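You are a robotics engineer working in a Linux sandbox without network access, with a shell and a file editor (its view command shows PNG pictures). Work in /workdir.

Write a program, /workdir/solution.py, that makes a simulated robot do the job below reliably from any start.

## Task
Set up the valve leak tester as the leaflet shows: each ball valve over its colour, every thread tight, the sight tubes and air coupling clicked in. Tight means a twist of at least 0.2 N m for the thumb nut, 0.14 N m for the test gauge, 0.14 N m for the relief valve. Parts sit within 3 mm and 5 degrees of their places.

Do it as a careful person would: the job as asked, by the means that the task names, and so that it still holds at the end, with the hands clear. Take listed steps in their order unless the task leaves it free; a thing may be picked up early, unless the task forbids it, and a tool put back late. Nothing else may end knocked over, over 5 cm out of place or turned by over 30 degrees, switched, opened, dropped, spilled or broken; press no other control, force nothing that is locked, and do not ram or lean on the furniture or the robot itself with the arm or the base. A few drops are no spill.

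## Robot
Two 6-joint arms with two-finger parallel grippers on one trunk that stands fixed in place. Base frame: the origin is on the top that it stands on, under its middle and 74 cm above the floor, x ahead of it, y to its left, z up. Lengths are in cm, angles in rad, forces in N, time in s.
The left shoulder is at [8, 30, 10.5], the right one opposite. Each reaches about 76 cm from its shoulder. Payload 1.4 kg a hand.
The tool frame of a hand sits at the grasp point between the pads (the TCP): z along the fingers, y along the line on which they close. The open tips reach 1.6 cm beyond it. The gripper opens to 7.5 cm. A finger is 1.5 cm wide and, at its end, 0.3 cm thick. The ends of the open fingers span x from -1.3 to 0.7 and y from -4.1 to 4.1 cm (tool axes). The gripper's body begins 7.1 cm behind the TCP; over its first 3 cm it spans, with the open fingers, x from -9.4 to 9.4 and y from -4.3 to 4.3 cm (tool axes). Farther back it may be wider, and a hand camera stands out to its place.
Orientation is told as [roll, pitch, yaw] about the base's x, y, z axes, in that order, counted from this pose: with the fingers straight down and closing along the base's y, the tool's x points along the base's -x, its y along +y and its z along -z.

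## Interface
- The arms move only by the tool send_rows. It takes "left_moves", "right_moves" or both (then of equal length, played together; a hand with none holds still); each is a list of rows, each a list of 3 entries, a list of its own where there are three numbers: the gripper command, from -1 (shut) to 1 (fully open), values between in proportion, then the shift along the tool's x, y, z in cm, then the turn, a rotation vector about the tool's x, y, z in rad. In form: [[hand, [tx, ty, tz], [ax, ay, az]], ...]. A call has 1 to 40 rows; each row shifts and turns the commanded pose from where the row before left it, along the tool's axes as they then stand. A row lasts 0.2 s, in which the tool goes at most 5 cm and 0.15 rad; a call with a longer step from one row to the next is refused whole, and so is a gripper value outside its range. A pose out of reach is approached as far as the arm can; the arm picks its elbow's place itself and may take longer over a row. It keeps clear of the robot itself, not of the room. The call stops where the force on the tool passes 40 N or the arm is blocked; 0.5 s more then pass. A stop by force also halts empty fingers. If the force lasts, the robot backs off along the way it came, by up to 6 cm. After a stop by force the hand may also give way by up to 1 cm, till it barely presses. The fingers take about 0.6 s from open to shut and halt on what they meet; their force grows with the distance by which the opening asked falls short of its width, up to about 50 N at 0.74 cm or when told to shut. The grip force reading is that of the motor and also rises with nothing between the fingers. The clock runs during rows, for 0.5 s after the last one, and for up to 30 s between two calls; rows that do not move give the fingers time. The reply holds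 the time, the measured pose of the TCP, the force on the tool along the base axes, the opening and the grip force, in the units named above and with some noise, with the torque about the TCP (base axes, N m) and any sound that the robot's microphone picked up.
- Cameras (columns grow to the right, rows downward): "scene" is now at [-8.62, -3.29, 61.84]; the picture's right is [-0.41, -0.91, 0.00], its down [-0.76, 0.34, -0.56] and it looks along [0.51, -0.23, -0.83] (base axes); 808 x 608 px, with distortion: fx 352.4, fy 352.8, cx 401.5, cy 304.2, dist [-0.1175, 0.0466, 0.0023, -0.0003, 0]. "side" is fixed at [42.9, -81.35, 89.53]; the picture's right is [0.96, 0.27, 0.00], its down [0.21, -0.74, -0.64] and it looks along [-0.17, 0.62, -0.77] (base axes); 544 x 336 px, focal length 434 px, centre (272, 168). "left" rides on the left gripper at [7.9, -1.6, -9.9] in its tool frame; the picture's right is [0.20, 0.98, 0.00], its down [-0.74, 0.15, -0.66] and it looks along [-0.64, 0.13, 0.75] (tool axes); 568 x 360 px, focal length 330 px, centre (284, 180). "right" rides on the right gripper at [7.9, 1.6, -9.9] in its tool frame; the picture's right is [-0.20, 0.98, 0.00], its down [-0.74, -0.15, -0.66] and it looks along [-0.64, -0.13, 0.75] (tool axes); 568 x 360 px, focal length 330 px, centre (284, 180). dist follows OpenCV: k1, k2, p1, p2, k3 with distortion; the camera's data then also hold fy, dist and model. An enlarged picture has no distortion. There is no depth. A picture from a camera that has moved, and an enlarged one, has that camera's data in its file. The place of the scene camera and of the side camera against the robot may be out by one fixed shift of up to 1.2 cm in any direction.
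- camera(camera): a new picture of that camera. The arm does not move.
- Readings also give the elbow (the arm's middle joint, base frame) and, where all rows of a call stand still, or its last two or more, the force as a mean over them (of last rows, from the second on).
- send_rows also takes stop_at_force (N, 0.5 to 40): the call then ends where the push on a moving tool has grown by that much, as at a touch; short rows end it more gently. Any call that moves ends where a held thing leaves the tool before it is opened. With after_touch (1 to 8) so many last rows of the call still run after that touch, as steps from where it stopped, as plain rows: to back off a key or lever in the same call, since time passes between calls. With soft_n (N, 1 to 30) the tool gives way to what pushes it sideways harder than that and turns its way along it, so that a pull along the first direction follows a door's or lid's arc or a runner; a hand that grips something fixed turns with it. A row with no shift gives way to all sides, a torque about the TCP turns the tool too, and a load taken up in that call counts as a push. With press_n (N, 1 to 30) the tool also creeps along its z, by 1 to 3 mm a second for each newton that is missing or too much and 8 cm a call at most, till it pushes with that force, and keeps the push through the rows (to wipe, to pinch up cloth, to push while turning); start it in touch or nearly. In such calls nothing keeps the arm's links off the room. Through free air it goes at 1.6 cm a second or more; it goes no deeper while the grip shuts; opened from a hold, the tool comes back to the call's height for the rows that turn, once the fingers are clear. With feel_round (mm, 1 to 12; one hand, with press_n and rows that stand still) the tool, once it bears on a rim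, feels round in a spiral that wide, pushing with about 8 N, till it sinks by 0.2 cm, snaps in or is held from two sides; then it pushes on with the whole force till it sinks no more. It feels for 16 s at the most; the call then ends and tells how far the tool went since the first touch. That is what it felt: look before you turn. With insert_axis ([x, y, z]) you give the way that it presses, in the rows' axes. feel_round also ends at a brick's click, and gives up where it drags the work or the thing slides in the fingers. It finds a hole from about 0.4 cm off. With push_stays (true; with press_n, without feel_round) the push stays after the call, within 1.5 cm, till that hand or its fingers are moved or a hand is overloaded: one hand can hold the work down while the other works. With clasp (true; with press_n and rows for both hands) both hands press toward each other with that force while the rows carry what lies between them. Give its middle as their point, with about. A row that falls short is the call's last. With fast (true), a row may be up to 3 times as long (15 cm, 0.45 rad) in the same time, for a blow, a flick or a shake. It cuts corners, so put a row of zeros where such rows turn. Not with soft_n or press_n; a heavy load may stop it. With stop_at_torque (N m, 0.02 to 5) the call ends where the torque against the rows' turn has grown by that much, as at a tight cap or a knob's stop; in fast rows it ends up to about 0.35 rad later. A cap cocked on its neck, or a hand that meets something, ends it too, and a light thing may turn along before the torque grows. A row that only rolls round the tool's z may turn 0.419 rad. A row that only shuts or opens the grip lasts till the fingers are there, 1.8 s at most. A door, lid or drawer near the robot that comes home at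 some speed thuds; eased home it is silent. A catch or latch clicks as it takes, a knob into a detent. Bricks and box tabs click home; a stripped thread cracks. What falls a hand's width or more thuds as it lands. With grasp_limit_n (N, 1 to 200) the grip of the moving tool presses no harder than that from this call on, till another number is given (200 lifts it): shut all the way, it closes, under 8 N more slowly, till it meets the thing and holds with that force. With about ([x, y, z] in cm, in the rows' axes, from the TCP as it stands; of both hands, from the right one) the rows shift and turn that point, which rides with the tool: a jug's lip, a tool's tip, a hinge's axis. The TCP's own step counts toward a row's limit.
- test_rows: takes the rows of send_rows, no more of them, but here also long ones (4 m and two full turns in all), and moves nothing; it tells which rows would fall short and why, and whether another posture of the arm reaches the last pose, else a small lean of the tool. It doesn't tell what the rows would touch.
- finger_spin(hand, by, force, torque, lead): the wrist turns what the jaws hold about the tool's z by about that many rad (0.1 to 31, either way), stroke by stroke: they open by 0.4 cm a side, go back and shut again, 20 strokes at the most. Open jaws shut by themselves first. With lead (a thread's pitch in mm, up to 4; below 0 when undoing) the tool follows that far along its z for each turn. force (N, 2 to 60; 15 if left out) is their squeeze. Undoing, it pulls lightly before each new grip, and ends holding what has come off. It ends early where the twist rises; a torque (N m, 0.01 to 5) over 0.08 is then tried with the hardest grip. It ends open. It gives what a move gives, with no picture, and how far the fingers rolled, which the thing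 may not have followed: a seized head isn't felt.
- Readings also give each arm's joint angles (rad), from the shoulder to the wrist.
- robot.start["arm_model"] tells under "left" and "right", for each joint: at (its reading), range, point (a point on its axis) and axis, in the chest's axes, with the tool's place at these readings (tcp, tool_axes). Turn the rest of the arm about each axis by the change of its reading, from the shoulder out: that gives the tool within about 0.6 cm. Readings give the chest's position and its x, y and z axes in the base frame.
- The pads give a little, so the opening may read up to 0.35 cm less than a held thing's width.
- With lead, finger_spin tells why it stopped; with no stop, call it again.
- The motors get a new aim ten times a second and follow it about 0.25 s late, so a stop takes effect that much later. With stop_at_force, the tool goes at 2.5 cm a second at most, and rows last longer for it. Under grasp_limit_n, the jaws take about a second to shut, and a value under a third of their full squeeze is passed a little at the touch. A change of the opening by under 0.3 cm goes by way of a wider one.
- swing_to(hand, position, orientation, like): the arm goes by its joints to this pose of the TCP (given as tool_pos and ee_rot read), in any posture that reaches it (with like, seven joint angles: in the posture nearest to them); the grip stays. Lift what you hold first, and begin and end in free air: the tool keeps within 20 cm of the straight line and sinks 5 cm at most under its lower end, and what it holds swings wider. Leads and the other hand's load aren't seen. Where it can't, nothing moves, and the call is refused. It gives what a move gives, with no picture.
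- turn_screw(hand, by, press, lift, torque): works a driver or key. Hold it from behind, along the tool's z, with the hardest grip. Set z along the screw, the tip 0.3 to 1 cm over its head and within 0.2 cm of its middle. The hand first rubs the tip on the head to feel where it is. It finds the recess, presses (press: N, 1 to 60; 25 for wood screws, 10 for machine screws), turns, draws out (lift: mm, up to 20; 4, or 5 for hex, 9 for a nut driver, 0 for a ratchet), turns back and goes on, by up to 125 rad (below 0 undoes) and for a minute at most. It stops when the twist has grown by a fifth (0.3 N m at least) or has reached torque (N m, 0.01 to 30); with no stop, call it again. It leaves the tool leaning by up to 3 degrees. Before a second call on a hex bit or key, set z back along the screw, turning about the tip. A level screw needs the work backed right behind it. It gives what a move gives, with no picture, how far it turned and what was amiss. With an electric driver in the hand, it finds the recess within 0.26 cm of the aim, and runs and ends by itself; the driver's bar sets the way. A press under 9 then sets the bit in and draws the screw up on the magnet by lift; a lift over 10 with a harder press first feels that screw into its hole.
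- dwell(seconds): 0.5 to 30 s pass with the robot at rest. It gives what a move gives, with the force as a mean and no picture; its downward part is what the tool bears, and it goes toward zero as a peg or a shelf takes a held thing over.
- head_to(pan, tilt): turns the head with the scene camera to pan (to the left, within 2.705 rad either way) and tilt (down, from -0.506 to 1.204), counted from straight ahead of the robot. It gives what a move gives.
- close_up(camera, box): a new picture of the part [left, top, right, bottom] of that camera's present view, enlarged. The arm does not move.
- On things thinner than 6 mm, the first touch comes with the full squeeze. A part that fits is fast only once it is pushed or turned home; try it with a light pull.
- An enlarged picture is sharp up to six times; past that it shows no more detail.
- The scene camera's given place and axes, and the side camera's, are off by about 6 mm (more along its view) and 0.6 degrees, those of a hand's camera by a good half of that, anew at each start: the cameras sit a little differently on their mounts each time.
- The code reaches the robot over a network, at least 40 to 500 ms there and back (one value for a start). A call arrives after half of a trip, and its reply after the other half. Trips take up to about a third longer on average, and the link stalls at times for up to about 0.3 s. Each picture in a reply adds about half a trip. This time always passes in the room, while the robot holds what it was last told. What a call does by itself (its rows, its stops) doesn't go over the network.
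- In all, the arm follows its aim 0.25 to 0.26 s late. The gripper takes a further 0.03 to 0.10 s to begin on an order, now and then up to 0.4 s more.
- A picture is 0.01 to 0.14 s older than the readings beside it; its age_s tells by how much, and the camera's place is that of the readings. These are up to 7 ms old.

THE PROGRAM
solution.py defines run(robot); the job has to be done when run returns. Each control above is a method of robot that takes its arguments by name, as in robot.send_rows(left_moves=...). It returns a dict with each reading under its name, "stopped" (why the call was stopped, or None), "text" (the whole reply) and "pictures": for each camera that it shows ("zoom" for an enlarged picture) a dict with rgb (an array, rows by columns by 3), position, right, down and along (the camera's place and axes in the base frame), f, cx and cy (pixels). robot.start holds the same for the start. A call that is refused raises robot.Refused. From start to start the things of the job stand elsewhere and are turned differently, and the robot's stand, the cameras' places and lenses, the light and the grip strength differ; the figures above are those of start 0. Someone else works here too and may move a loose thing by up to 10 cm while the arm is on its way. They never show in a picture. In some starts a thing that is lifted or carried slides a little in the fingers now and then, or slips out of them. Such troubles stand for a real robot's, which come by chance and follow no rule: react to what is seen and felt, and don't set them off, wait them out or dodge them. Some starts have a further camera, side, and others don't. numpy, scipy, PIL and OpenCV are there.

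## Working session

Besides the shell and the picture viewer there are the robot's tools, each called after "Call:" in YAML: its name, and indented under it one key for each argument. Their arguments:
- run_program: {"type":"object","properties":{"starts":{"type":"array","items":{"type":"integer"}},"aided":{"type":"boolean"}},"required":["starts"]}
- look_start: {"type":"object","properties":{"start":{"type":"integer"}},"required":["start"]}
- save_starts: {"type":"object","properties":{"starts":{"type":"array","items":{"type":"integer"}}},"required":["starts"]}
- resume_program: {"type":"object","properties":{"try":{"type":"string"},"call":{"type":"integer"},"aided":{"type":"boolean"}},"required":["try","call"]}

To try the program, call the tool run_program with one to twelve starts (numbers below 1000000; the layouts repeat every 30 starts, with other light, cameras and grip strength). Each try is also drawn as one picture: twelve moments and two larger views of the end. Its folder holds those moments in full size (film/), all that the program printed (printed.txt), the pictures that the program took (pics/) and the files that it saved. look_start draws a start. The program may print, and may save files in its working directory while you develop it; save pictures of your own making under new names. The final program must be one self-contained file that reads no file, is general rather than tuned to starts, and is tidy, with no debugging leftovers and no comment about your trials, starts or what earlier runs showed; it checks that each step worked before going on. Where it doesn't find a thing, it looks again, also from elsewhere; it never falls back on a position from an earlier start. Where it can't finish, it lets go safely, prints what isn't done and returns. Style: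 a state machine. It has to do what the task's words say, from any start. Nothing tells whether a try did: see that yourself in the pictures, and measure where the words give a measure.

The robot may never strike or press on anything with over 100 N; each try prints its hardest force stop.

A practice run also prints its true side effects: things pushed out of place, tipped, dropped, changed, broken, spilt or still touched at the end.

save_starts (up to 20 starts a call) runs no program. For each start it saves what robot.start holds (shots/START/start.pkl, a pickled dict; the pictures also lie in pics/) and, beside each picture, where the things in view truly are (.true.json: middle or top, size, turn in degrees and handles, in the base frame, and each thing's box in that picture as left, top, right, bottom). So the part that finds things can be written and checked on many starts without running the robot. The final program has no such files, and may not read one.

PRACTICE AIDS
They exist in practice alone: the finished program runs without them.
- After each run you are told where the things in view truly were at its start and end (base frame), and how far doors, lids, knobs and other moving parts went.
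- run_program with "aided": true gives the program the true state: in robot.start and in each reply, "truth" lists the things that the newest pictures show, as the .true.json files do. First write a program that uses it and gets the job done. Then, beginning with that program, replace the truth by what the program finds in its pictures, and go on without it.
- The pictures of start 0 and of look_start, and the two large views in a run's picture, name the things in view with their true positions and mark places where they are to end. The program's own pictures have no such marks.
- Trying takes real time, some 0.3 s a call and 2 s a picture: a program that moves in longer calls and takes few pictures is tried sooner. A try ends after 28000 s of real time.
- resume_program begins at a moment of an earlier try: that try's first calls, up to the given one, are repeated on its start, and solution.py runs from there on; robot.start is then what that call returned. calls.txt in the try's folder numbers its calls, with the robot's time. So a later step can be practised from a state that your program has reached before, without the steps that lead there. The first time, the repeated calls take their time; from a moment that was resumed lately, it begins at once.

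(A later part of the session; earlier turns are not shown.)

Call:
run_program:
  starts: [142,143,144,145,146,147,148,149,150,156,157,159]

```text
start 142: the program ran to its end; ended at 1428 s after 697 calls; force stops 0; side effects: none; picture: runs/039_start142/film.png
truly, at the start (base frame, cm): ball valve middle [18.5, 61.1, 2.3], turned -178.0 degrees; ball valve middle [22.9, 65.9, 2.3], turned -178.0 degrees; ball valve middle [23.3, 56.7, 2.3], turned -178.0 degrees; ball valve middle [18.3, 65.7, 2.3], turned -178.0 degrees; ball valve middle [23.1, 61.3, 2.3], turned -178.0 degrees; ball valve middle [18.7, 56.5, 2.3], turned -178.0 degrees; clamp plate middle [42.0, 37.3, 1.8], turned -103.0 degrees; thumb nut middle [43.7, 57.7, 0.8], turned 142.0 degrees; thumb nut middle [30.7, 58.6, 0.8], turned 172.0 degrees; sight tube middle [17.0, 13.8, 3.8], turned 157.0 degrees; sight tube middle [15.2, 9.5, 3.8], turned 157.0 degrees; sight tube middle [13.4, 5.3, 3.8], turned 157.0 degrees; sight tube middle [21.3, 12.0, 3.8], turned 157.0 degrees; sight tube middle [19.5, 7.7, 3.8], turned 157.0 degrees; sight tube middle [17.7, 3.5, 3.8], turned 157.0 degrees; test gauge middle [38.4, 10.4, 2.6], turned -59.0 degrees
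truly, at the end (base frame, cm): ball valve middle [25.7, 28.6, 2.8], turned 100.0 degrees; ball valve middle [25.7, 25.0, 2.8], turned 114.0 degrees; ball valve middle [25.7, 35.8, 2.8], turned 141.0 degrees; ball valve middle [25.7, 32.2, 2.8], turned 117.0 degrees; ball valve middle [25.7, 43.0, 2.8], turned 155.0 degrees; ball valve middle [25.7, 39.4, 2.8], turned 153.0 degrees; clamp plate middle [25.8, 34.0, 3.7], turned -90.0 degrees; thumb nut middle [25.7, 20.2, 5.0], turned -104.0 degrees; thumb nut middle [25.7, 47.8, 5.0], turned 112.0 degrees; sight tube middle [25.8, 43.0, 6.4], turned -125.0 degrees; sight tube middle [25.8, 35.8, 6.4], turned 152.0 degrees; sight tube middle [25.8, 28.6, 6.4], turned 155.0 degrees; sight tube middle [25.8, 39.4, 6.4], turned 154.0 degrees; sight tube middle [25.8, 32.2, 6.4], turned -179.0 degrees; sight tube middle [25.8, 25.0, 6.4], turned 180.0 degrees; test gauge middle [32.1, 41.8, 3.8], turned -4.0 degrees
The leak tester is set up.

start 143: the program ran to its end; ended at 1388 s after 704 calls; force stops 0; side effects: none; picture: runs/039_start143/film.png
truly, at the start (base frame, cm): ball valve middle [16.6, 58.4, 2.3], turned 164.0 degrees; ball valve middle [22.3, 61.5, 2.3], turned 164.0 degrees; ball valve middle [19.7, 52.7, 2.3], turned 164.0 degrees; ball valve middle [17.9, 62.8, 2.3], turned 164.0 degrees; ball valve middle [21.0, 57.1, 2.3], turned 164.0 degrees; ball valve middle [15.3, 54.0, 2.3], turned 164.0 degrees; clamp plate middle [40.4, 37.1, 1.8], turned -80.0 degrees; thumb nut middle [29.2, 67.5, 0.8], turned 152.0 degrees; thumb nut middle [45.0, 55.5, 0.8], turned -178.0 degrees; sight tube middle [17.6, 12.9, 3.8], turned 145.0 degrees; sight tube middle [14.9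, 9.2, 3.8], turned 145.0 degrees; sight tube middle [12.3, 5.4, 3.8], turned 145.0 degrees; sight tube middle [21.3, 10.3, 3.8], turned 145.0 degrees; sight tube middle [18.7, 6.5, 3.8], turned 145.0 degrees; sight tube middle [16.1, 2.8, 3.8], turned 145.0 degrees; test gauge middle [40.5, 12.6, 2.6], turned -127.0 degrees
truly, at the end (base frame, cm): ball valve middle [25.7, 28.6, 2.8], turned 101.0 degrees; ball valve middle [25.7, 25.0, 2.8], turned 87.0 degrees; ball valve middle [25.7, 35.8, 2.8], turned 122.0 degrees; ball valve middle [25.7, 32.2, 2.8], turned 90.0 degrees; ball valve middle [25.7, 43.0, 2.8], turned 135.0 degrees; ball valve middle [25.7, 39.4, 2.8], turned 111.0 degrees; clamp plate middle [25.8, 34.0, 3.7], turned -90.0 degrees; thumb nut middle [25.7, 47.8, 5.1], turned 176.0 degrees; thumb nut middle [25.7, 20.2, 5.0], turned -25.0 degrees; sight tube middle [25.8, 43.0, 6.5], turned -127.0 degrees; sight tube middle [25.8, 35.8, 6.5], turned 158.0 degrees; sight tube middle [25.8, 28.6, 6.5], turned 127.0 degrees; sight tube middle [25.8, 39.4, 6.5], turned 154.0 degrees; sight tube middle [25.8, 32.2, 6.5], turned 163.0 degrees; sight tube middle [25.8, 25.0, 6.4], turned 171.0 degrees; test gauge middle [32.1, 41.8, 3.8], turned -17.0 degrees
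The leak tester is set up.

start 144: the program ran to its end; ended at 1397 s after 693 calls; force stops 0; side effects: none; picture: runs/039_start144/film.png
truly, at the start (base frame, cm): ball valve middle [19.2, 60.4, 2.3], turned -172.0 degrees; ball valve middle [23.0, 65.6, 2.3], turned -172.0 degrees; ball valve middle [24.4, 56.5, 2.3], turned -172.0 degrees; ball valve middle [18.5, 64.9, 2.3], turned -172.0 degrees; ball valve middle [23.7, 61.0, 2.3], turned -172.0 degrees; ball valve middle [19.8, 55.8, 2.3], turned -172.0 degrees; clamp plate middle [39.6, 34.5, 1.8], turned -90.0 degrees; thumb nut middle [39.6, 63.4, 0.8], turned 177.0 degrees; thumb nut middle [37.8, 56.2, 0.8], turned -147.0 degrees; sight tube middle [12.6, 13.0, 3.8], turned -163.0 degrees; sight tube middle [13.9, 8.6, 3.8], turned -163.0 degrees; sight tube middle [15.2, 4.2, 3.8], turned -163.0 degrees; sight tube middle [17.0, 14.3, 3.8], turned -163.0 degrees; sight tube middle [18.3, 9.9, 3.8], turned -163.0 degrees; sight tube middle [19.6, 5.5, 3.8], turned -163.0 degrees; test gauge middle [44.6, 6.4, 2.6], turned -98.0 degrees
truly, at the end (base frame, cm): ball valve middle [25.7, 28.6, 2.8], turned 128.0 degrees; ball valve middle [25.7, 25.0, 2.8], turned 117.0 degrees; ball valve middle [25.7, 35.8, 2.8], turned 150.0 degrees; ball valve middle [25.7, 32.2, 2.8], turned 114.0 degrees; ball valve middle [25.7, 43.0, 2.8], turned 161.0 degrees; ball valve middle [25.7, 39.4, 2.8], turned 152.0 degrees; clamp plate middle [25.8, 34.0, 3.7], turned -90.0 degrees; thumb nut middle [25.7, 20.2, 5.0], turned -95.0 degrees; thumb nut middle [25.7, 47.8, 5.0], turned 125.0 degrees; sight tube middle [25.8, 39.4, 6.4], turned -138.0 degrees; sight tube middle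 [25.8, 32.2, 6.4], turned -136.0 degrees; sight tube middle [25.8, 25.0, 6.4], turned -136.0 degrees; sight tube middle [25.8, 43.0, 6.4], turned -75.0 degrees; sight tube middle [25.8, 35.8, 6.4], turned -146.0 degrees; sight tube middle [25.8, 28.6, 6.4], turned -145.0 degrees; test gauge middle [32.1, 41.8, 3.8], turned 68.0 degrees
The leak tester is set up.

start 145: the program ran to its end; ended at 1463 s after 676 calls; force stops 0; side effects: none; picture: runs/039_start145/film.png
truly, at the start (base frame, cm): ball valve middle [11.0, 61.2, 2.3], turned 143.0 degrees; ball valve middle [17.5, 62.1, 2.3], turned 143.0 degrees; ball valve middle [11.9, 54.8, 2.3], turned 143.0 degrees; ball valve middle [13.8, 64.9, 2.3], turned 143.0 degrees; ball valve middle [14.7, 58.4, 2.3], turned 143.0 degrees; ball valve middle [8.2, 57.6, 2.3], turned 143.0 degrees; clamp plate middle [42.5, 32.8, 1.8], turned -84.0 degrees; thumb nut middle [30.9, 63.7, 0.8], turned -152.0 degrees; thumb nut middle [48.6, 51.8, 0.8], turned 176.0 degrees; sight tube middle [22.5, 13.5, 3.8], turned 166.0 degrees; sight tube middle [21.3, 9.0, 3.8], turned 166.0 degrees; sight tube middle [20.2, 4.5, 3.8], turned 166.0 degrees; sight tube middle [26.9, 12.3, 3.8], turned 166.0 degrees; sight tube middle [25.8, 7.9, 3.8], turned 166.0 degrees; sight tube middle [24.7, 3.4, 3.8], turned 166.0 degrees; test gauge middle [46.4, 7.9, 2.6], turned -76.0 degrees
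truly, at the end (base frame, cm): ball valve middle [25.7, 28.6, 2.8], turned 58.0 degrees; ball valve middle [25.7, 39.4, 2.8], turned 117.0 degrees; ball valve middle [25.7, 32.2, 2.8], turned 72.0 degrees; ball valve middle [25.7, 35.8, 2.8], turned 81.0 degrees; ball valve middle [25.7, 43.0, 2.8], turned 92.0 degrees; ball valve middle [25.7, 25.0, 2.8], turned 53.0 degrees; clamp plate middle [25.8, 34.0, 3.7], turned -90.0 degrees; thumb nut middle [25.7, 47.8, 5.0], turned 136.0 degrees; thumb nut middle [25.7, 20.2, 5.0], turned -96.0 degrees; sight tube middle [25.8, 43.0, 6.4], turned -127.0 degrees; sight tube middle [25.8, 35.8, 6.4], turned 156.0 degrees; sight tube middle [25.8, 28.6, 6.4], turned -169.0 degrees; sight tube middle [25.8, 39.4, 6.4], turned 160.0 degrees; sight tube middle [25.8, 32.2, 6.4], turned 170.0 degrees; sight tube middle [25.8, 25.0, 6.4], turned 177.0 degrees; test gauge middle [32.1, 41.8, 3.8], turned 66.0 degrees
The leak tester is set up.

start 146: the program ran to its end; ended at 1649 s after 762 calls; force stops 0; side effects: none; picture: runs/039_start146/film.png
truly, at the start (base frame, cm): ball valve middle [19.6, 69.8, 2.3], turned 156.0 degrees; ball valve middle [25.7, 72.0, 2.3], turned 156.0 degrees; ball valve middle [21.8, 63.7, 2.3], turned 156.0 degrees; ball valve middle [21.5, 73.9, 2.3], turned 156.0 degrees; ball valve middle [23.8, 67.8, 2.3], turned 156.0 degrees; ball valve middle [17.7, 65.6, 2.3], turned 156.0 degrees; clamp plate middle [40.2, 41.2, 1.8], turned -98.0 degrees; thumb nut middle [35.5, 66.1, 0.8], turned -167.0 degrees; thumb nut middle [37.3, 60.7, 0.8], turned 173.0 degrees; sight tube middle [17.2, 19.8, 3.8], turned 168.0 degrees; sight tube middle [16.2, 15.3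, 3.8], turned 168.0 degrees; sight tube middle [15.3, 10.8, 3.8], turned 168.0 degrees; sight tube middle [21.7, 18.8, 3.8], turned 168.0 degrees; sight tube middle [20.7, 14.3, 3.8], turned 168.0 degrees; sight tube middle [19.7, 9.8, 3.8], turned 168.0 degrees; test gauge middle [29.9, 8.9, 2.6], turned -83.0 degrees
truly, at the end (base frame, cm): ball valve middle [20.7, 33.6, 2.8], turned 118.0 degrees; ball valve middle [20.7, 30.0, 2.8], turned -159.0 degrees; ball valve middle [20.7, 40.8, 2.8], turned 117.0 degrees; ball valve middle [20.7, 37.2, 2.8], turned -118.0 degrees; ball valve middle [20.7, 48.0, 2.8], turned 142.0 degrees; ball valve middle [20.7, 44.4, 2.8], turned 115.0 degrees; clamp plate middle [20.8, 39.0, 3.7], turned -90.0 degrees; thumb nut middle [20.7, 25.2, 5.0], turned 135.0 degrees; sight tube middle [20.8, 48.0, 6.5], turned -119.0 degrees; sight tube middle [20.8, 40.8, 6.5], turned -72.0 degrees; sight tube middle [20.8, 33.6, 6.5], turned -155.0 degrees; sight tube middle [20.8, 44.4, 6.5], turned -74.0 degrees; sight tube middle [20.8, 37.2, 6.5], turned 171.0 degrees; sight tube middle [20.8, 30.0, 6.4], turned 174.0 degrees; test gauge middle [27.1, 46.8, 3.8], turned -4.0 degrees; relief valve middle [27.1, 38.0, 3.9], turned -28.0 degrees
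The leak tester is set up.

start 147: the program ran to its end; ended at 1500 s after 738 calls; force stops 0; side effects: none; picture: runs/039_start147/film.png
truly, at the start (base frame, cm): ball valve middle [13.1, 57.5, 2.3], turned 167.0 degrees; ball valve middle [18.6, 61.0, 2.3], turned 167.0 degrees; ball valve middle [16.5, 52.0, 2.3], turned 167.0 degrees; ball valve middle [14.1, 62.0, 2.3], turned 167.0 degrees; ball valve middle [17.6, 56.5, 2.3], turned 167.0 degrees; ball valve middle [12.1, 53.0, 2.3], turned 167.0 degrees; clamp plate middle [39.6, 37.3, 1.8], turned -93.0 degrees; thumb nut middle [29.9, 61.7, 0.8], turned -145.0 degrees; thumb nut middle [29.2, 54.1, 0.8], turned 162.0 degrees; sight tube middle [25.9, 12.8, 3.8], turned 173.0 degrees; sight tube middle [25.4, 8.2, 3.8], turned 173.0 degrees; sight tube middle [24.8, 3.7, 3.8], turned 173.0 degrees; sight tube middle [30.5, 12.2, 3.8], turned 173.0 degrees; sight tube middle [29.9, 7.7, 3.8], turned 173.0 degrees; sight tube middle [29.3, 3.1, 3.8], turned 173.0 degrees; test gauge middle [45.6, 5.8, 2.6], turned -121.0 degrees
truly, at the end (base frame, cm): ball valve middle [25.7, 28.6, 2.8], turned 77.0 degrees; ball valve middle [25.7, 25.0, 2.8], turned 95.0 degrees; ball valve middle [25.7, 35.8, 2.8], turned 120.0 degrees; ball valve middle [25.7, 32.2, 2.8], turned 88.0 degrees; ball valve middle [25.7, 43.0, 2.8], turned 135.0 degrees; ball valve middle [25.7, 39.4, 2.8], turned 107.0 degrees; clamp plate middle [25.8, 34.0, 3.7], turned -90.0 degrees; thumb nut middle [25.7, 20.2, 5.0], turned 46.0 degrees; thumb nut middle [25.7, 47.8, 5.0], turned 96.0 degrees; sight tube middle [25.8, 43.0, 6.4], turned -125.0 degrees; sight tube middle [25.8, 35.8, 6.4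], turned 156.0 degrees; sight tube middle [25.8, 28.6, 6.4], turned -169.0 degrees; sight tube middle [25.8, 39.4, 6.4], turned 164.0 degrees; sight tube middle [25.8, 32.2, 6.4], turned 172.0 degrees; sight tube middle [25.8, 25.0, 6.4], turned -172.0 degrees; test gauge middle [32.1, 41.8, 3.8], turned 45.0 degrees
The leak tester is set up.

start 148: the program ran to its end; ended at 1780 s after 771 calls; force stops 0; side effects: none; picture: runs/039_start148/film.png
truly, at the start (base frame, cm): ball valve middle [11.8, 63.4, 2.3], turned -171.0 degrees; ball valve middle [15.7, 68.7, 2.3], turned -171.0 degrees; ball valve middle [17.1, 59.6, 2.3], turned -171.0 degrees; ball valve middle [11.1, 67.9, 2.3], turned -171.0 degrees; ball valve middle [16.4, 64.1, 2.3], turned -171.0 degrees; ball valve middle [12.5, 58.9, 2.3], turned -171.0 degrees; clamp plate middle [38.8, 39.7, 1.8], turned -91.0 degrees; thumb nut middle [23.0, 65.7, 0.8], turned -158.0 degrees; thumb nut middle [32.2, 64.4, 0.8], turned -171.0 degrees; sight tube middle [18.4, 15.4, 3.8], turned -176.0 degrees; sight tube middle [18.7, 10.8, 3.8], turned -176.0 degrees; sight tube middle [19.0, 6.2, 3.8], turned -176.0 degrees; sight tube middle [22.9, 15.8, 3.8], turned -176.0 degrees; sight tube middle [23.3, 11.2, 3.8], turned -176.0 degrees; sight tube middle [23.6, 6.6, 3.8], turned -176.0 degrees; test gauge middle [33.2, 9.4, 2.6], turned -100.0 degrees
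truly, at the end (base frame, cm): ball valve middle [20.7, 33.6, 2.8], turned 163.0 degrees; ball valve middle [20.7, 30.0, 2.8], turned 167.0 degrees; ball valve middle [20.7, 37.2, 2.8], turned 156.0 degrees; ball valve middle [20.7, 40.8, 2.8], turned 132.0 degrees; ball valve middle [20.7, 48.0, 2.8], turned 167.0 degrees; ball valve middle [20.7, 44.4, 2.8], turned 166.0 degrees; clamp plate middle [20.8, 39.0, 3.7], turned -90.0 degrees; thumb nut middle [20.7, 52.8, 5.1], turned -28.0 degrees; thumb nut middle [20.7, 25.2, 5.0], turned -67.0 degrees; sight tube middle [20.8, 44.4, 6.5], turned 168.0 degrees; sight tube middle [20.8, 37.2, 6.5], turned -23.0 degrees; sight tube middle [20.8, 30.0, 6.4], turned -165.0 degrees; sight tube middle [20.8, 48.0, 6.5], turned -95.0 degrees; sight tube middle [20.8, 40.8, 6.5], turned 168.0 degrees; sight tube middle [20.8, 33.6, 6.5], turned -169.0 degrees; test gauge middle [27.1, 46.8, 3.8], turned 6.0 degrees
Setback: the fingers missed the valve.
The leak tester is set up.

start 149: the program ran to its end; ended at 1668 s after 764 calls; force stops 0; side effects: none; picture: runs/039_start149/film.png
truly, at the start (base frame, cm): ball valve middle [8.5, 58.7, 2.3], turned 175.0 degrees; ball valve middle [13.5, 62.9, 2.3], turned 175.0 degrees; ball valve middle [12.7, 53.7, 2.3], turned 175.0 degrees; ball valve middle [8.9, 63.2, 2.3], turned 175.0 degrees; ball valve middle [13.1, 58.3, 2.3], turned 175.0 degrees; ball valve middle [8.2, 54.1, 2.3], turned 175.0 degrees; clamp plate middle [36.6, 35.5, 1.8], turned -81.0 degrees; thumb nut middle [19.7, 73.1, 0.8], turned -162.0 degrees; thumb nut middle [23.0, 64.1, 0.8], turned 147.0 degrees; sight tube middle [16.5, 15.6, 3.8], turned -155.0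 degrees; sight tube middle [18.4, 11.5, 3.8], turned -155.0 degrees; sight tube middle [20.3, 7.3, 3.8], turned -155.0 degrees; sight tube middle [20.7, 17.6, 3.8], turned -155.0 degrees; sight tube middle [22.6, 13.4, 3.8], turned -155.0 degrees; sight tube middle [24.5, 9.2, 3.8], turned -155.0 degrees; test gauge middle [34.6, 7.9, 2.6], turned -84.0 degrees
truly, at the end (base frame, cm): ball valve middle [20.7, 33.6, 2.8], turned 115.0 degrees; ball valve middle [20.7, 30.0, 2.8], turned 118.0 degrees; ball valve middle [20.7, 40.8, 2.8], turned 138.0 degrees; ball valve middle [20.7, 37.2, 2.8], turned 128.0 degrees; ball valve middle [20.7, 48.0, 2.8], turned 150.0 degrees; ball valve middle [20.7, 44.4, 2.8], turned 115.0 degrees; clamp plate middle [20.8, 39.0, 3.7], turned -90.0 degrees; thumb nut middle [20.7, 25.2, 5.0], turned 81.0 degrees; thumb nut middle [20.7, 52.8, 5.1], turned -142.0 degrees; sight tube middle [20.8, 44.4, 6.5], turned -147.0 degrees; sight tube middle [20.8, 37.2, 6.5], turned -142.0 degrees; sight tube middle [20.8, 30.0, 6.4], turned -136.0 degrees; sight tube middle [20.8, 48.0, 6.5], turned -55.0 degrees; sight tube middle [20.8, 40.8, 6.5], turned -155.0 degrees; sight tube middle [20.8, 33.6, 6.5], turned -153.0 degrees; test gauge middle [27.1, 46.8, 3.8], turned 42.0 degrees
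The leak tester is set up.

start 150: the program ran to its end; ended at 1446 s after 752 calls; force stops 0; side effects: none; picture: runs/039_start150/film.png
truly, at the start (base frame, cm): ball valve middle [7.6, -12.6, 2.3], turned -143.0 degrees; ball valve middle [8.5, -6.1, 2.3], turned -143.0 degrees; ball valve middle [14.0, -13.5, 2.3], turned -143.0 degrees; ball valve middle [4.8, -8.9, 2.3], turned -143.0 degrees; ball valve middle [11.2, -9.8, 2.3], turned -143.0 degrees; ball valve middle [10.3, -16.3, 2.3], turned -143.0 degrees; clamp plate middle [45.5, -6.4, 1.8], turned -50.0 degrees; thumb nut middle [11.7, 4.0, 0.8], turned -126.0 degrees; thumb nut middle [31.7, 9.5, 0.8], turned -166.0 degrees; sight tube middle [35.3, -40.5, 3.8], turned -110.0 degrees; sight tube middle [39.6, -42.0, 3.8], turned -110.0 degrees; sight tube middle [43.9, -43.6, 3.8], turned -110.0 degrees; sight tube middle [36.8, -36.1, 3.8], turned -110.0 degrees; sight tube middle [41.2, -37.7, 3.8], turned -110.0 degrees; sight tube middle [45.5, -39.2, 3.8], turned -110.0 degrees; test gauge middle [61.9, -33.3, 2.6], turned -25.0 degrees
truly, at the end (base frame, cm): ball valve middle [36.8, -21.7, 2.8], turned -163.0 degrees; ball valve middle [39.4, -24.2, 2.8], turned -156.0 degrees; ball valve middle [31.8, -16.6, 2.8], turned -170.0 degrees; ball valve middle [34.3, -19.1, 2.8], turned -115.0 degrees; ball valve middle [26.7, -11.6, 2.8], turned -116.0 degrees; ball valve middle [29.2, -14.0, 2.8], turned -152.0 degrees; clamp plate middle [33.1, -17.9, 3.7], turned -45.0 degrees; thumb nut middle [23.3, -8.1, 5.0], turned -56.0 degrees; thumb nut middle [42.8, -27.6, 5.0], turned -40.0 degrees; sight tube middle [31.8, -16.6, 6.4], turned -82.0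 degrees; sight tube middle [36.9, -21.7, 6.4], turned -95.0 degrees; sight tube middle [39.5, -24.2, 6.4], turned -90.0 degrees; sight tube middle [26.7, -11.5, 6.4], turned -56.0 degrees; sight tube middle [29.3, -14.1, 6.4], turned -92.0 degrees; sight tube middle [34.4, -19.2, 6.4], turned -17.0 degrees; test gauge middle [32.0, -7.8, 3.8], turned 16.0 degrees
Setback: the nut does not go in.
Setback: the arm was stopped on its way.
Setback: the arm was stopped on its way.
The leak tester is set up.

start 156: the program ran to its end; ended at 1445 s after 648 calls; force stops 0; side effects: none; picture: runs/039_start156/film.png
truly, at the start (base frame, cm): ball valve middle [10.1, -15.5, 2.3], turned -106.0 degrees; ball valve middle [7.0, -9.7, 2.3], turned -106.0 degrees; ball valve middle [15.9, -12.4, 2.3], turned -106.0 degrees; ball valve middle [5.7, -14.2, 2.3], turned -106.0 degrees; ball valve middle [11.5, -11.1, 2.3], turned -106.0 degrees; ball valve middle [14.6, -16.8, 2.3], turned -106.0 degrees; clamp plate middle [42.5, -3.4, 1.8], turned -31.0 degrees; thumb nut middle [17.6, 13.9, 0.8], turned -141.0 degrees; thumb nut middle [15.2, 4.9, 0.8], turned -156.0 degrees; sight tube middle [39.6, -31.0, 3.8], turned -169.0 degrees; sight tube middle [40.5, -35.5, 3.8], turned -169.0 degrees; sight tube middle [41.3, -40.0, 3.8], turned -169.0 degrees; sight tube middle [44.1, -30.1, 3.8], turned -169.0 degrees; sight tube middle [45.0, -34.6, 3.8], turned -169.0 degrees; sight tube middle [45.8, -39.1, 3.8], turned -169.0 degrees; test gauge middle [61.4, -24.3, 2.6], turned -39.0 degrees
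truly, at the end (base frame, cm): ball valve middle [33.3, -18.1, 2.8], turned -127.0 degrees; ball valve middle [35.9, -20.7, 2.8], turned -96.0 degrees; ball valve middle [28.2, -13.1, 2.8], turned -130.0 degrees; ball valve middle [30.7, -15.6, 2.8], turned -107.0 degrees; ball valve middle [23.1, -8.0, 2.8], turned -106.0 degrees; ball valve middle [25.7, -10.5, 2.8], turned -99.0 degrees; clamp plate middle [29.5, -14.3, 3.7], turned -45.0 degrees; thumb nut middle [39.2, -24.1, 5.0], turned 171.0 degrees; thumb nut middle [19.7, -4.6, 5.1], turned 1.0 degrees; sight tube middle [23.1, -7.9, 6.5], turned -114.0 degrees; sight tube middle [28.2, -13.0, 6.5], turned -164.0 degrees; sight tube middle [33.3, -18.1, 6.5], turned -159.0 degrees; sight tube middle [25.7, -10.5, 6.5], turned -164.0 degrees; sight tube middle [30.8, -15.6, 6.5], turned -162.0 degrees; sight tube middle [35.9, -20.7, 6.4], turned -162.0 degrees; test gauge middle [28.5, -4.3, 3.8], turned 4.0 degrees
The leak tester is set up.

start 157: the program ran to its end; ended at 1392 s after 709 calls; force stops 0; side effects: none; picture: runs/039_start157/film.png
truly, at the start (base frame, cm): ball valve middle [7.0, -11.4, 2.3], turned -174.0 degrees; ball valve middle [11.1, -6.4, 2.3], turned -174.0 degrees; ball valve middle [12.1, -15.5, 2.3], turned -174.0 degrees; ball valve middle [6.6, -6.9, 2.3], turned -174.0 degrees; ball valve middle [11.6, -10.9, 2.3], turned -174.0 degrees; ball valve middle [7.5, -16.0, 2.3], turned -174.0 degrees; clamp plate middle [44.3, -2.5, 1.8], turned -53.0 degrees; thumb nut middle [25.3, 14.6, 0.8], turned -161.0 degrees; thumb nut middle [11.6, 7.8, 0.8], turned -156.0 degrees; sight tube middle [34.8, -42.3, 3.8], turned -111.0 degrees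; sight tube middle [39.1, -43.9, 3.8], turned -111.0 degrees; sight tube middle [43.4, -45.5, 3.8], turned -111.0 degrees; sight tube middle [36.4, -38.0, 3.8], turned -111.0 degrees; sight tube middle [40.8, -39.6, 3.8], turned -111.0 degrees; sight tube middle [45.1, -41.2, 3.8], turned -111.0 degrees; test gauge middle [48.2, -31.7, 2.6], turned -61.0 degrees
truly, at the end (base frame, cm): ball valve middle [33.3, -18.1, 2.8], turned -137.0 degrees; ball valve middle [35.8, -20.7, 2.8], turned -155.0 degrees; ball valve middle [28.2, -13.1, 2.8], turned 176.0 degrees; ball valve middle [30.8, -15.6, 2.8], turned 157.0 degrees; ball valve middle [23.2, -8.0, 2.8], turned -175.0 degrees; ball valve middle [25.7, -10.6, 2.8], turned 176.0 degrees; clamp plate middle [29.5, -14.4, 3.7], turned -45.0 degrees; thumb nut middle [39.2, -24.1, 5.0], turned -92.0 degrees; thumb nut middle [19.7, -4.6, 5.1], turned -146.0 degrees; sight tube middle [28.3, -13.1, 6.5], turned -91.0 degrees; sight tube middle [33.4, -18.2, 6.5], turned -85.0 degrees; sight tube middle [35.9, -20.7, 6.4], turned -92.0 degrees; sight tube middle [23.2, -8.0, 6.5], turned -43.0 degrees; sight tube middle [25.7, -10.5, 6.5], turned -89.0 degrees; sight tube middle [30.8, -15.6, 6.5], turned -104.0 degrees; test gauge middle [28.5, -4.3, 3.8], turned 89.0 degrees
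The leak tester is set up.

start 159: the program ran to its end; ended at 1480 s after 719 calls; force stops 0; side effects: none; picture: runs/039_start159/film.png
truly, at the start (base frame, cm): ball valve middle [23.7, 60.1, 2.3], turned -174.0 degrees; ball valve middle [27.8, 65.1, 2.3], turned -174.0 degrees; ball valve middle [28.7, 56.0, 2.3], turned -174.0 degrees; ball valve middle [23.2, 64.7, 2.3], turned -174.0 degrees; ball valve middle [28.3, 60.5, 2.3], turned -174.0 degrees; ball valve middle [24.1, 55.5, 2.3], turned -174.0 degrees; clamp plate middle [43.1, 31.4, 1.8], turned -80.0 degrees; thumb nut middle [45.8, 53.5, 0.8], turned 151.0 degrees; thumb nut middle [38.2, 58.9, 0.8], turned 164.0 degrees; sight tube middle [15.1, 9.6, 3.8], turned -167.0 degrees; sight tube middle [16.1, 5.1, 3.8], turned -167.0 degrees; sight tube middle [17.1, 0.6, 3.8], turned -167.0 degrees; sight tube middle [19.6, 10.6, 3.8], turned -167.0 degrees; sight tube middle [20.6, 6.1, 3.8], turned -167.0 degrees; sight tube middle [21.6, 1.6, 3.8], turned -167.0 degrees; test gauge middle [44.3, 5.6, 2.6], turned -90.0 degrees
truly, at the end (base frame, cm): ball valve middle [25.7, 43.0, 2.8], turned 172.0 degrees; ball valve middle [25.7, 39.4, 2.8], turned 154.0 degrees; ball valve middle [25.7, 32.2, 2.8], turned 144.0 degrees; ball valve middle [25.7, 35.8, 2.8], turned 126.0 degrees; ball valve middle [25.7, 28.6, 2.8], turned 128.0 degrees; ball valve middle [25.7, 25.0, 2.8], turned 115.0 degrees; clamp plate middle [25.8, 34.0, 3.7], turned -90.0 degrees; thumb nut middle [25.7, 20.2, 5.0], turned -68.0 degrees; thumb nut middle [25.7, 47.8, 5.1], turned -21.0 degrees; sight tube middle [25.8, 39.4, 6.5], turned -139.0 degrees; sight tube middle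 [25.7, 32.2, 6.5], turned -153.0 degrees; sight tube middle [25.7, 25.0, 6.4], turned -141.0 degrees; sight tube middle [25.8, 43.0, 6.5], turned -79.0 degrees; sight tube middle [25.8, 35.8, 6.5], turned 178.0 degrees; sight tube middle [25.7, 28.6, 6.5], turned -149.0 degrees; test gauge middle [32.1, 41.8, 3.8], turned 57.0 degrees
Setback: the tube does not go in.
The leak tester is set up.
```

```bash
cd /workdir && cmp solution.py tmp/final_b.py && echo "solution.py is the version that ran" && cat tmp/ends.py && python3 tmp/ends.py 039; for d in runs/039_start*; do echo "== $d: $(tr '\n' '|' < $d/printed.txt)"; grep -c "" $d/calls.txt; grep -n "dwell\|close_up" $d/calls.txt | cut -c1-110; done
```

```text
solution.py is the version that ran
import sys,glob,cv2
sys.path.insert(0,'/workdir'); from mont import mont
run=sys.argv[1]; fs=[];ls=[]
for d in sorted(glob.glob(f'/workdir/runs/{run}_start*')):
    z=sorted(glob.glob(d+'/pics/*_zoom.png'))[-1]; im=cv2.imread(z); h,w=im.shape[:2]
    fs.append(im[int(h*.12):int(h*.88),int(w*.14):int(w*.86)]); ls.append(d.split('/')[-1])
mont(fs,'/workdir/tmp/m.png',4,490,ls)
== runs/039_start142: The leak tester is set up.|
697
2:2 1.1 s close_up
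3:3 2.7 s close_up
4:4 5.3 s close_up
5:5 8.0 s close_up
6:6 10.2 s close_up
10:10 16.7 s close_up
11:11 19.6 s close_up
12:12 24.6 s close_up
697:697 1427.8 s close_up
== runs/039_start143: The leak tester is set up.|
704
2:2 1.0 s close_up
3:3 3.6 s close_up
4:4 5.2 s close_up
5:5 6.5 s close_up
6:6 8.1 s close_up
7:7 10.1 s close_up
8:8 12.8 s close_up
9:9 15.5 s close_up
10:10 17.2 s close_up
14:14 22.4 s close_up
15:15 25.2 s close_up
16:16 29.4 s close_up
704:704 1388.2 s close_up
== runs/039_start144: The leak tester is set up.|
693
2:2 1.1 s close_up
3:3 6.4 s close_up
4:4 9.1 s close_up
5:5 11.6 s close_up
9:9 18.2 s close_up
693:693 1396.7 s close_up
== runs/039_start145: The leak tester is set up.|
676
2:2 1.2 s close_up
3:3 4.2 s close_up
4:4 7.3 s close_up
5:5 11.8 s close_up
6:6 14.7 s close_up
7:7 16.6 s close_up
8:8 17.9 s close_up
12:12 23.9 s close_up
13:13 26.1 s close_up
676:676 1462.8 s close_up
== runs/039_start146: The leak tester is set up.|
762
2:2 1.4 s close_up
3:3 3.9 s close_up
4:4 5.8 s close_up
5:5 7.7 s close_up
6:6 9.3 s close_up
7:7 11.9 s close_up
8:8 14.8 s close_up
9:9 17.2 s close_up
10:10 19.1 s close_up
11:11 19.9 s close_up
15:15 26.9 s close_up
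16:16 29.9 s close_up
17:17 32.8 s close_up
18:18 34.8 s close_up
762:762 1648.2 s close_up
== runs/039_start147: The leak tester is set up.|
738
2:2 1.1 s close_up
3:3 3.7 s close_up
4:4 6.5 s close_up
5:5 11.1 s close_up
6:6 13.8 s close_up
7:7 16.3 s close_up
8:8 18.1 s close_up
12:12 23.8 s close_up
738:738 1499.8 s close_up
== runs/039_start148: Setback: the fingers missed the valve.|The leak tester is set up.|
771
2:2 1.7 s close_up
3:3 5.1 s close_up
4:4 7.4 s close_up
5:5 9.6 s close_up
6:6 11.5 s close_up
7:7 14.3 s close_up
8:8 17.0 s close_up
9:9 19.4 s close_up
10:10 21.3 s close_up
11:11 22.3 s close_up
15:15 29.6 s close_up
16:16 32.2 s close_up
128:128 255.8 s dwell
771:771 1779.6 s close_up
== runs/039_start149: The leak tester is set up.|
764
2:2 1.4 s close_up
3:3 4.2 s close_up
4:4 10.3 s close_up
5:5 13.5 s close_up
6:6 16.0 s close_up
7:7 17.5 s close_up
8:8 18.3 s close_up
12:12 25.3 s close_up
764:764 1667.5 s close_up
== runs/039_start150: Setback: the nut does not go in.|Setback: the arm was stopped on its way.|Setback: the arm was stopped on its way.|The leak tester is set up.|
752
2:2 0.7 s close_up
3:3 3.3 s close_up
4:4 9.3 s close_up
5:5 12.0 s close_up
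6:6 13.9 s close_up
7:7 15.2 s close_up
8:8 15.5 s close_up
271:271 512.2 s dwell
590:590 1195.5 s dwell
606:606 1217.6 s dwell
752:752 1446.2 s close_up
== runs/039_start156: The leak tester is set up.|
648
2:2 1.2 s close_up
3:3 4.5 s close_up
4:4 9.7 s close_up
5:5 12.4 s close_up
6:6 13.8 s close_up
7:7 14.4 s close_up
648:648 1444.6 s close_up
== runs/039_start157: The leak tester is set up.|
709
2:2 1.1 s close_up
3:3 4.2 s close_up
4:4 9.0 s close_up
5:5 11.7 s close_up
6:6 13.4 s close_up
7:7 14.4 s close_up
8:8 14.8 s close_up
709:709 1391.9 s close_up
== runs/039_start159: Setback: the tube does not go in.|The leak tester is set up.|
719
2:2 1.1 s close_up
3:3 3.8 s close_up
4:4 9.7 s close_up
5:5 12.6 s close_up
6:6 14.7 s close_up
23:23 45.4 s close_up
646:646 1353.8 s dwell
719:719 1479.8 s close_up
```

View /workdir/tmp/m.png

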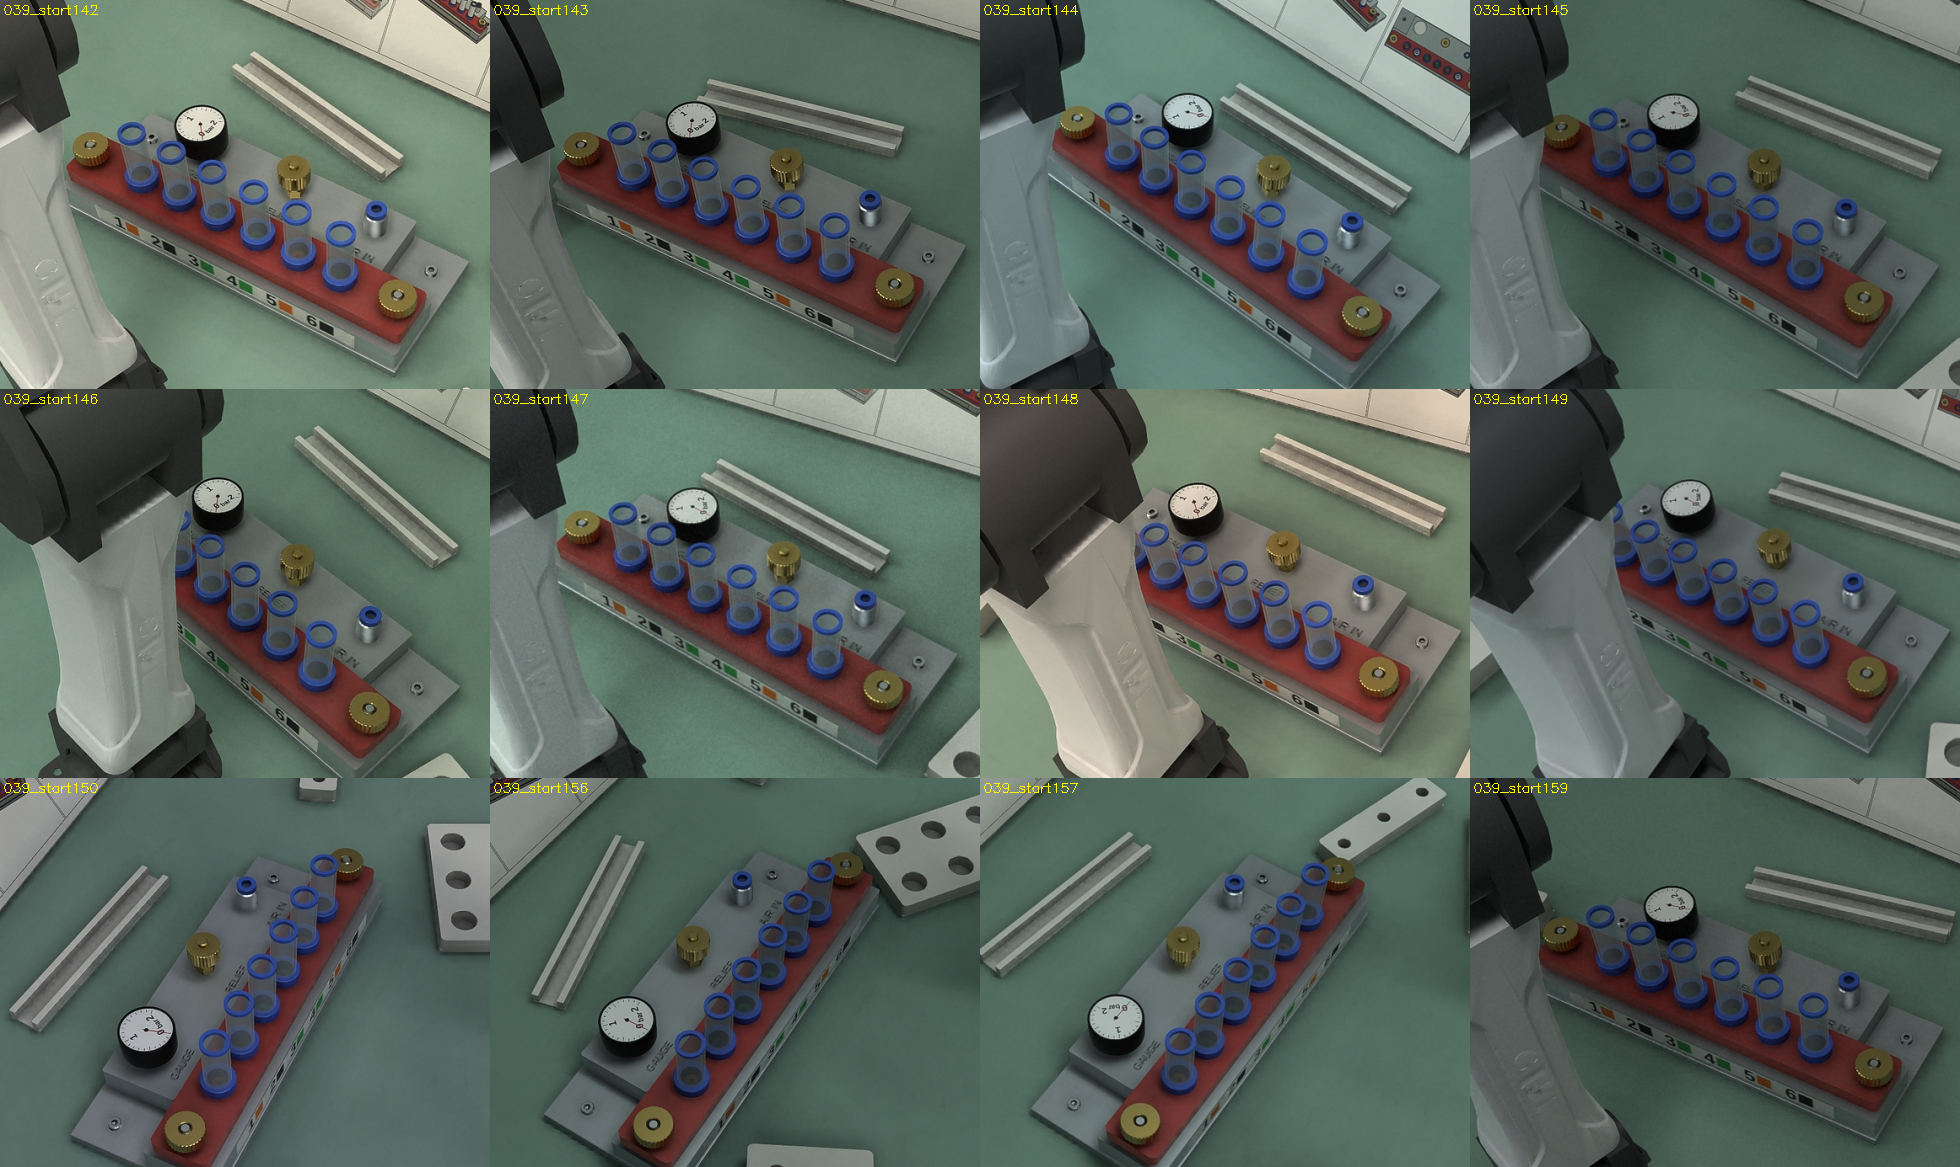

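View /workdir/runs/039_start146/film.png

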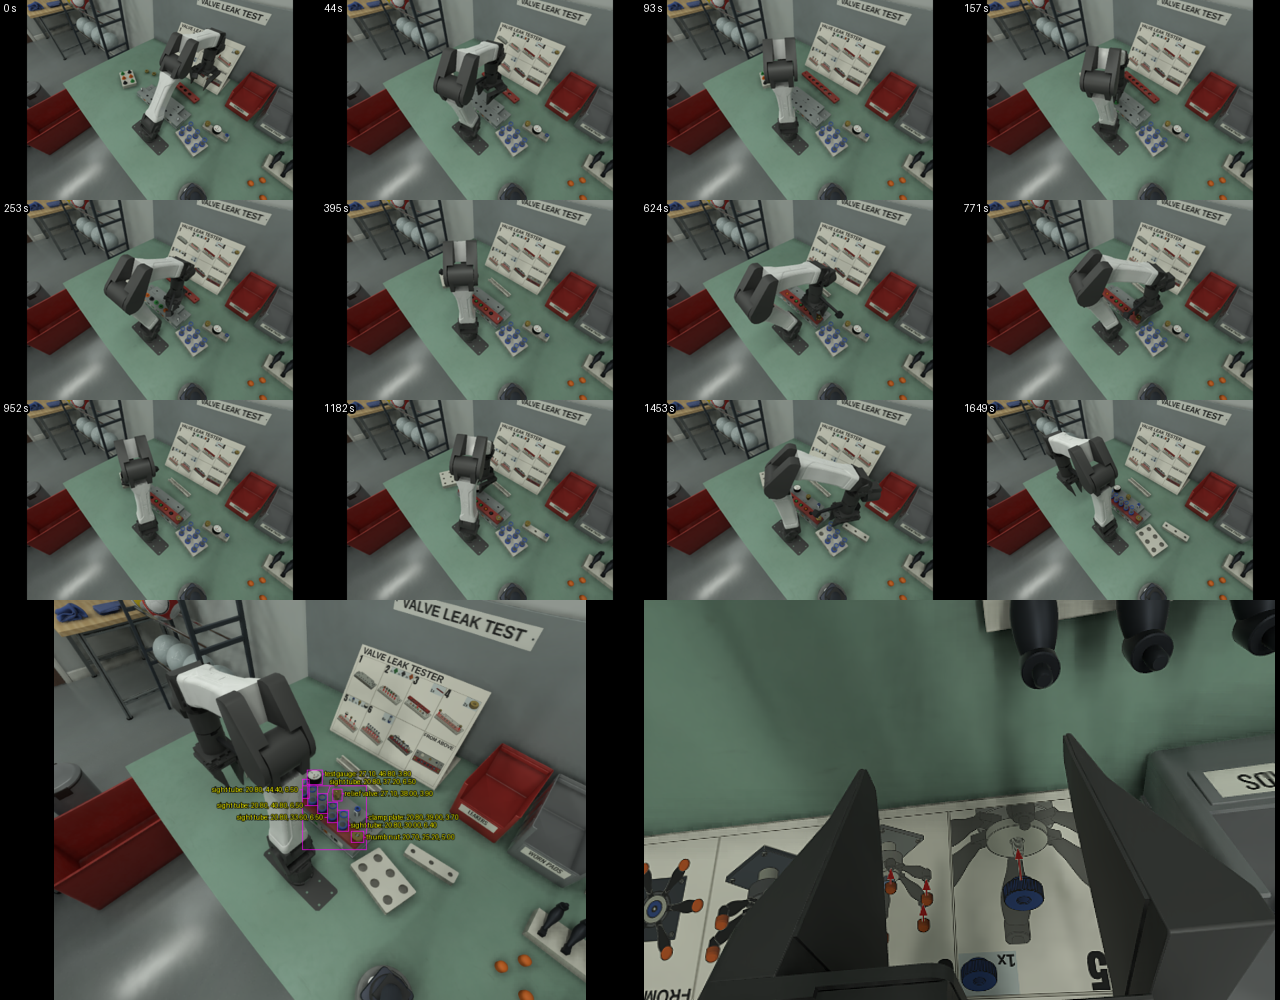

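```bash
cd /workdir && echo 148; sed -n 118,140p runs/039_start148/calls.txt | cut -c1-200; ls runs/039_start148/pics | grep -E "^1[1-4][0-9]_.*png" | tr '\n' ' '; echo; echo 150; sed -n '262,280p;582,615p' runs/039_start150/calls.txt | cut -c1-200; ls runs/039_start150/pics | grep -E "^(2[2-9][0-9]|5[7-9][0-9]|6[0-2][0-9])_.*png" | tr '\n' ' '; echo; echo 159; sed -n 638,660p runs/039_start159/calls.txt | cut -c1-200; ls runs/039_start159/pics | grep -E "^6[0-6][0-9]_.*png" | tr '\n' ' '; ls runs/039_start150
```

```text
148
118 236.8 s send_rows
119 238.3 s send_rows
120 240.1 s send_rows
121 242.1 s send_rows
122 242.6 s camera
123 248.5 s send_rows
124 249.0 s camera
125 251.6 s send_rows
126 252.0 s camera
127 253.8 s send_rows
128 255.8 s dwell
129 257.4 s send_rows
130 258.6 s swing_to
131 260.6 s send_rows
132 264.0 s send_rows
133 264.4 s camera
134 267.0 s send_rows
135 267.5 s camera
136 270.2 s send_rows
137 272.6 s send_rows
138 273.0 s camera
139 279.5 s send_rows
140 280.0 s camera
111_left.png 114_left.png 117_left.png 119_left.png 127_left.png 130_left.png 132_left.png 135_left.png 138_left.png 140_left.png 149_left.png 
150
262 500.4 s send_rows
263 501.8 s send_rows
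264 503.2 s send_rows
265 504.6 s send_rows
266 504.7 s camera
267 506.4 s send_rows
268 507.8 s send_rows
269 509.2 s send_rows
270 510.6 s send_rows
271 512.2 s dwell
272 513.0 s swing_to
273 514.5 s send_rows
274 514.5 s camera
275 516.0 s swing_to
276 518.1 s send_rows
277 518.3 s camera
278 520.2 s send_rows
279 520.2 s camera
280 522.0 s send_rows
582 1183.8 s send_rows
583 1185.0 s send_rows
584 1186.3 s send_rows
585 1187.8 s send_rows
586 1189.2 s send_rows
587 1190.6 s send_rows
588 1192.0 s send_rows
589 1193.9 s send_rows
590 1195.5 s dwell
591 1196.3 s swing_to
592 1197.9 s send_rows
593 1198.0 s camera
594 1199.3 s swing_to
595 1203.1 s send_rows
596 1203.2 s camera
597 1205.2 s send_rows
598 1205.3 s camera
599 1206.9 s send_rows
600 1208.3 s send_rows
601 1209.7 s send_rows
602 1211.1 s send_rows
603 1212.5 s send_rows
604 1213.9 s send_rows
605 1216.0 s send_rows
606 1217.6 s dwell
607 1218.4 s swing_to
608 1220.0 s send_rows
609 1220.1 s camera
610 1225.1 s send_rows
611 1225.2 s camera
612 1228.9 s send_rows
613 1229.0 s camera
614 1231.5 s send_rows
615 1232.9 s send_rows
222_right.png 228_right.png 233_right.png 239_right.png 245_right.png 251_right.png 257_right.png 262_right.png 268_right.png 271_right.png 274_right.png 277_right.png 279_right.png 283_right.png 286_right.png 291_right.png 296_right.png 571_right.png 574_right.png 581_right.png 583_right.png 585_right.png 590_right.png 596_right.png 601_right.png 606_right.png 612_right.png 617_right.png 619_right.png 625_right.png 627_right.png 629_right.png 
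159
638 1342.1 s send_rows
639 1343.6 s send_rows
640 1345.1 s send_rows
641 1345.3 s camera
642 1347.7 s send_rows
643 1349.0 s send_rows
644 1350.5 s send_rows
645 1352.1 s send_rows
646 1353.8 s dwell
647 1354.7 s swing_to
648 1356.2 s send_rows
649 1356.5 s camera
650 1361.5 s send_rows
651 1361.7 s camera
652 1364.2 s send_rows
653 1364.4 s camera
654 1366.5 s send_rows
655 1368.0 s send_rows
656 1369.5 s send_rows
657 1371.0 s send_rows
658 1372.8 s send_rows
659 1374.2 s send_rows
660 1375.9 s send_rows
600_left.png 602_left.png 604_left.png 607_left.png 609_left.png 611_left.png 621_left.png 623_left.png 625_left.png 628_left.png 630_left.png 632_left.png 639_left.png 641_left.png 643_left.png 646_left.png 648_left.png 650_left.png 658_left.png 661_left.png 663_left.png 666_left.png 668_left.png calls.txt
film
film.png
pics
printed.txt
solution.py
```

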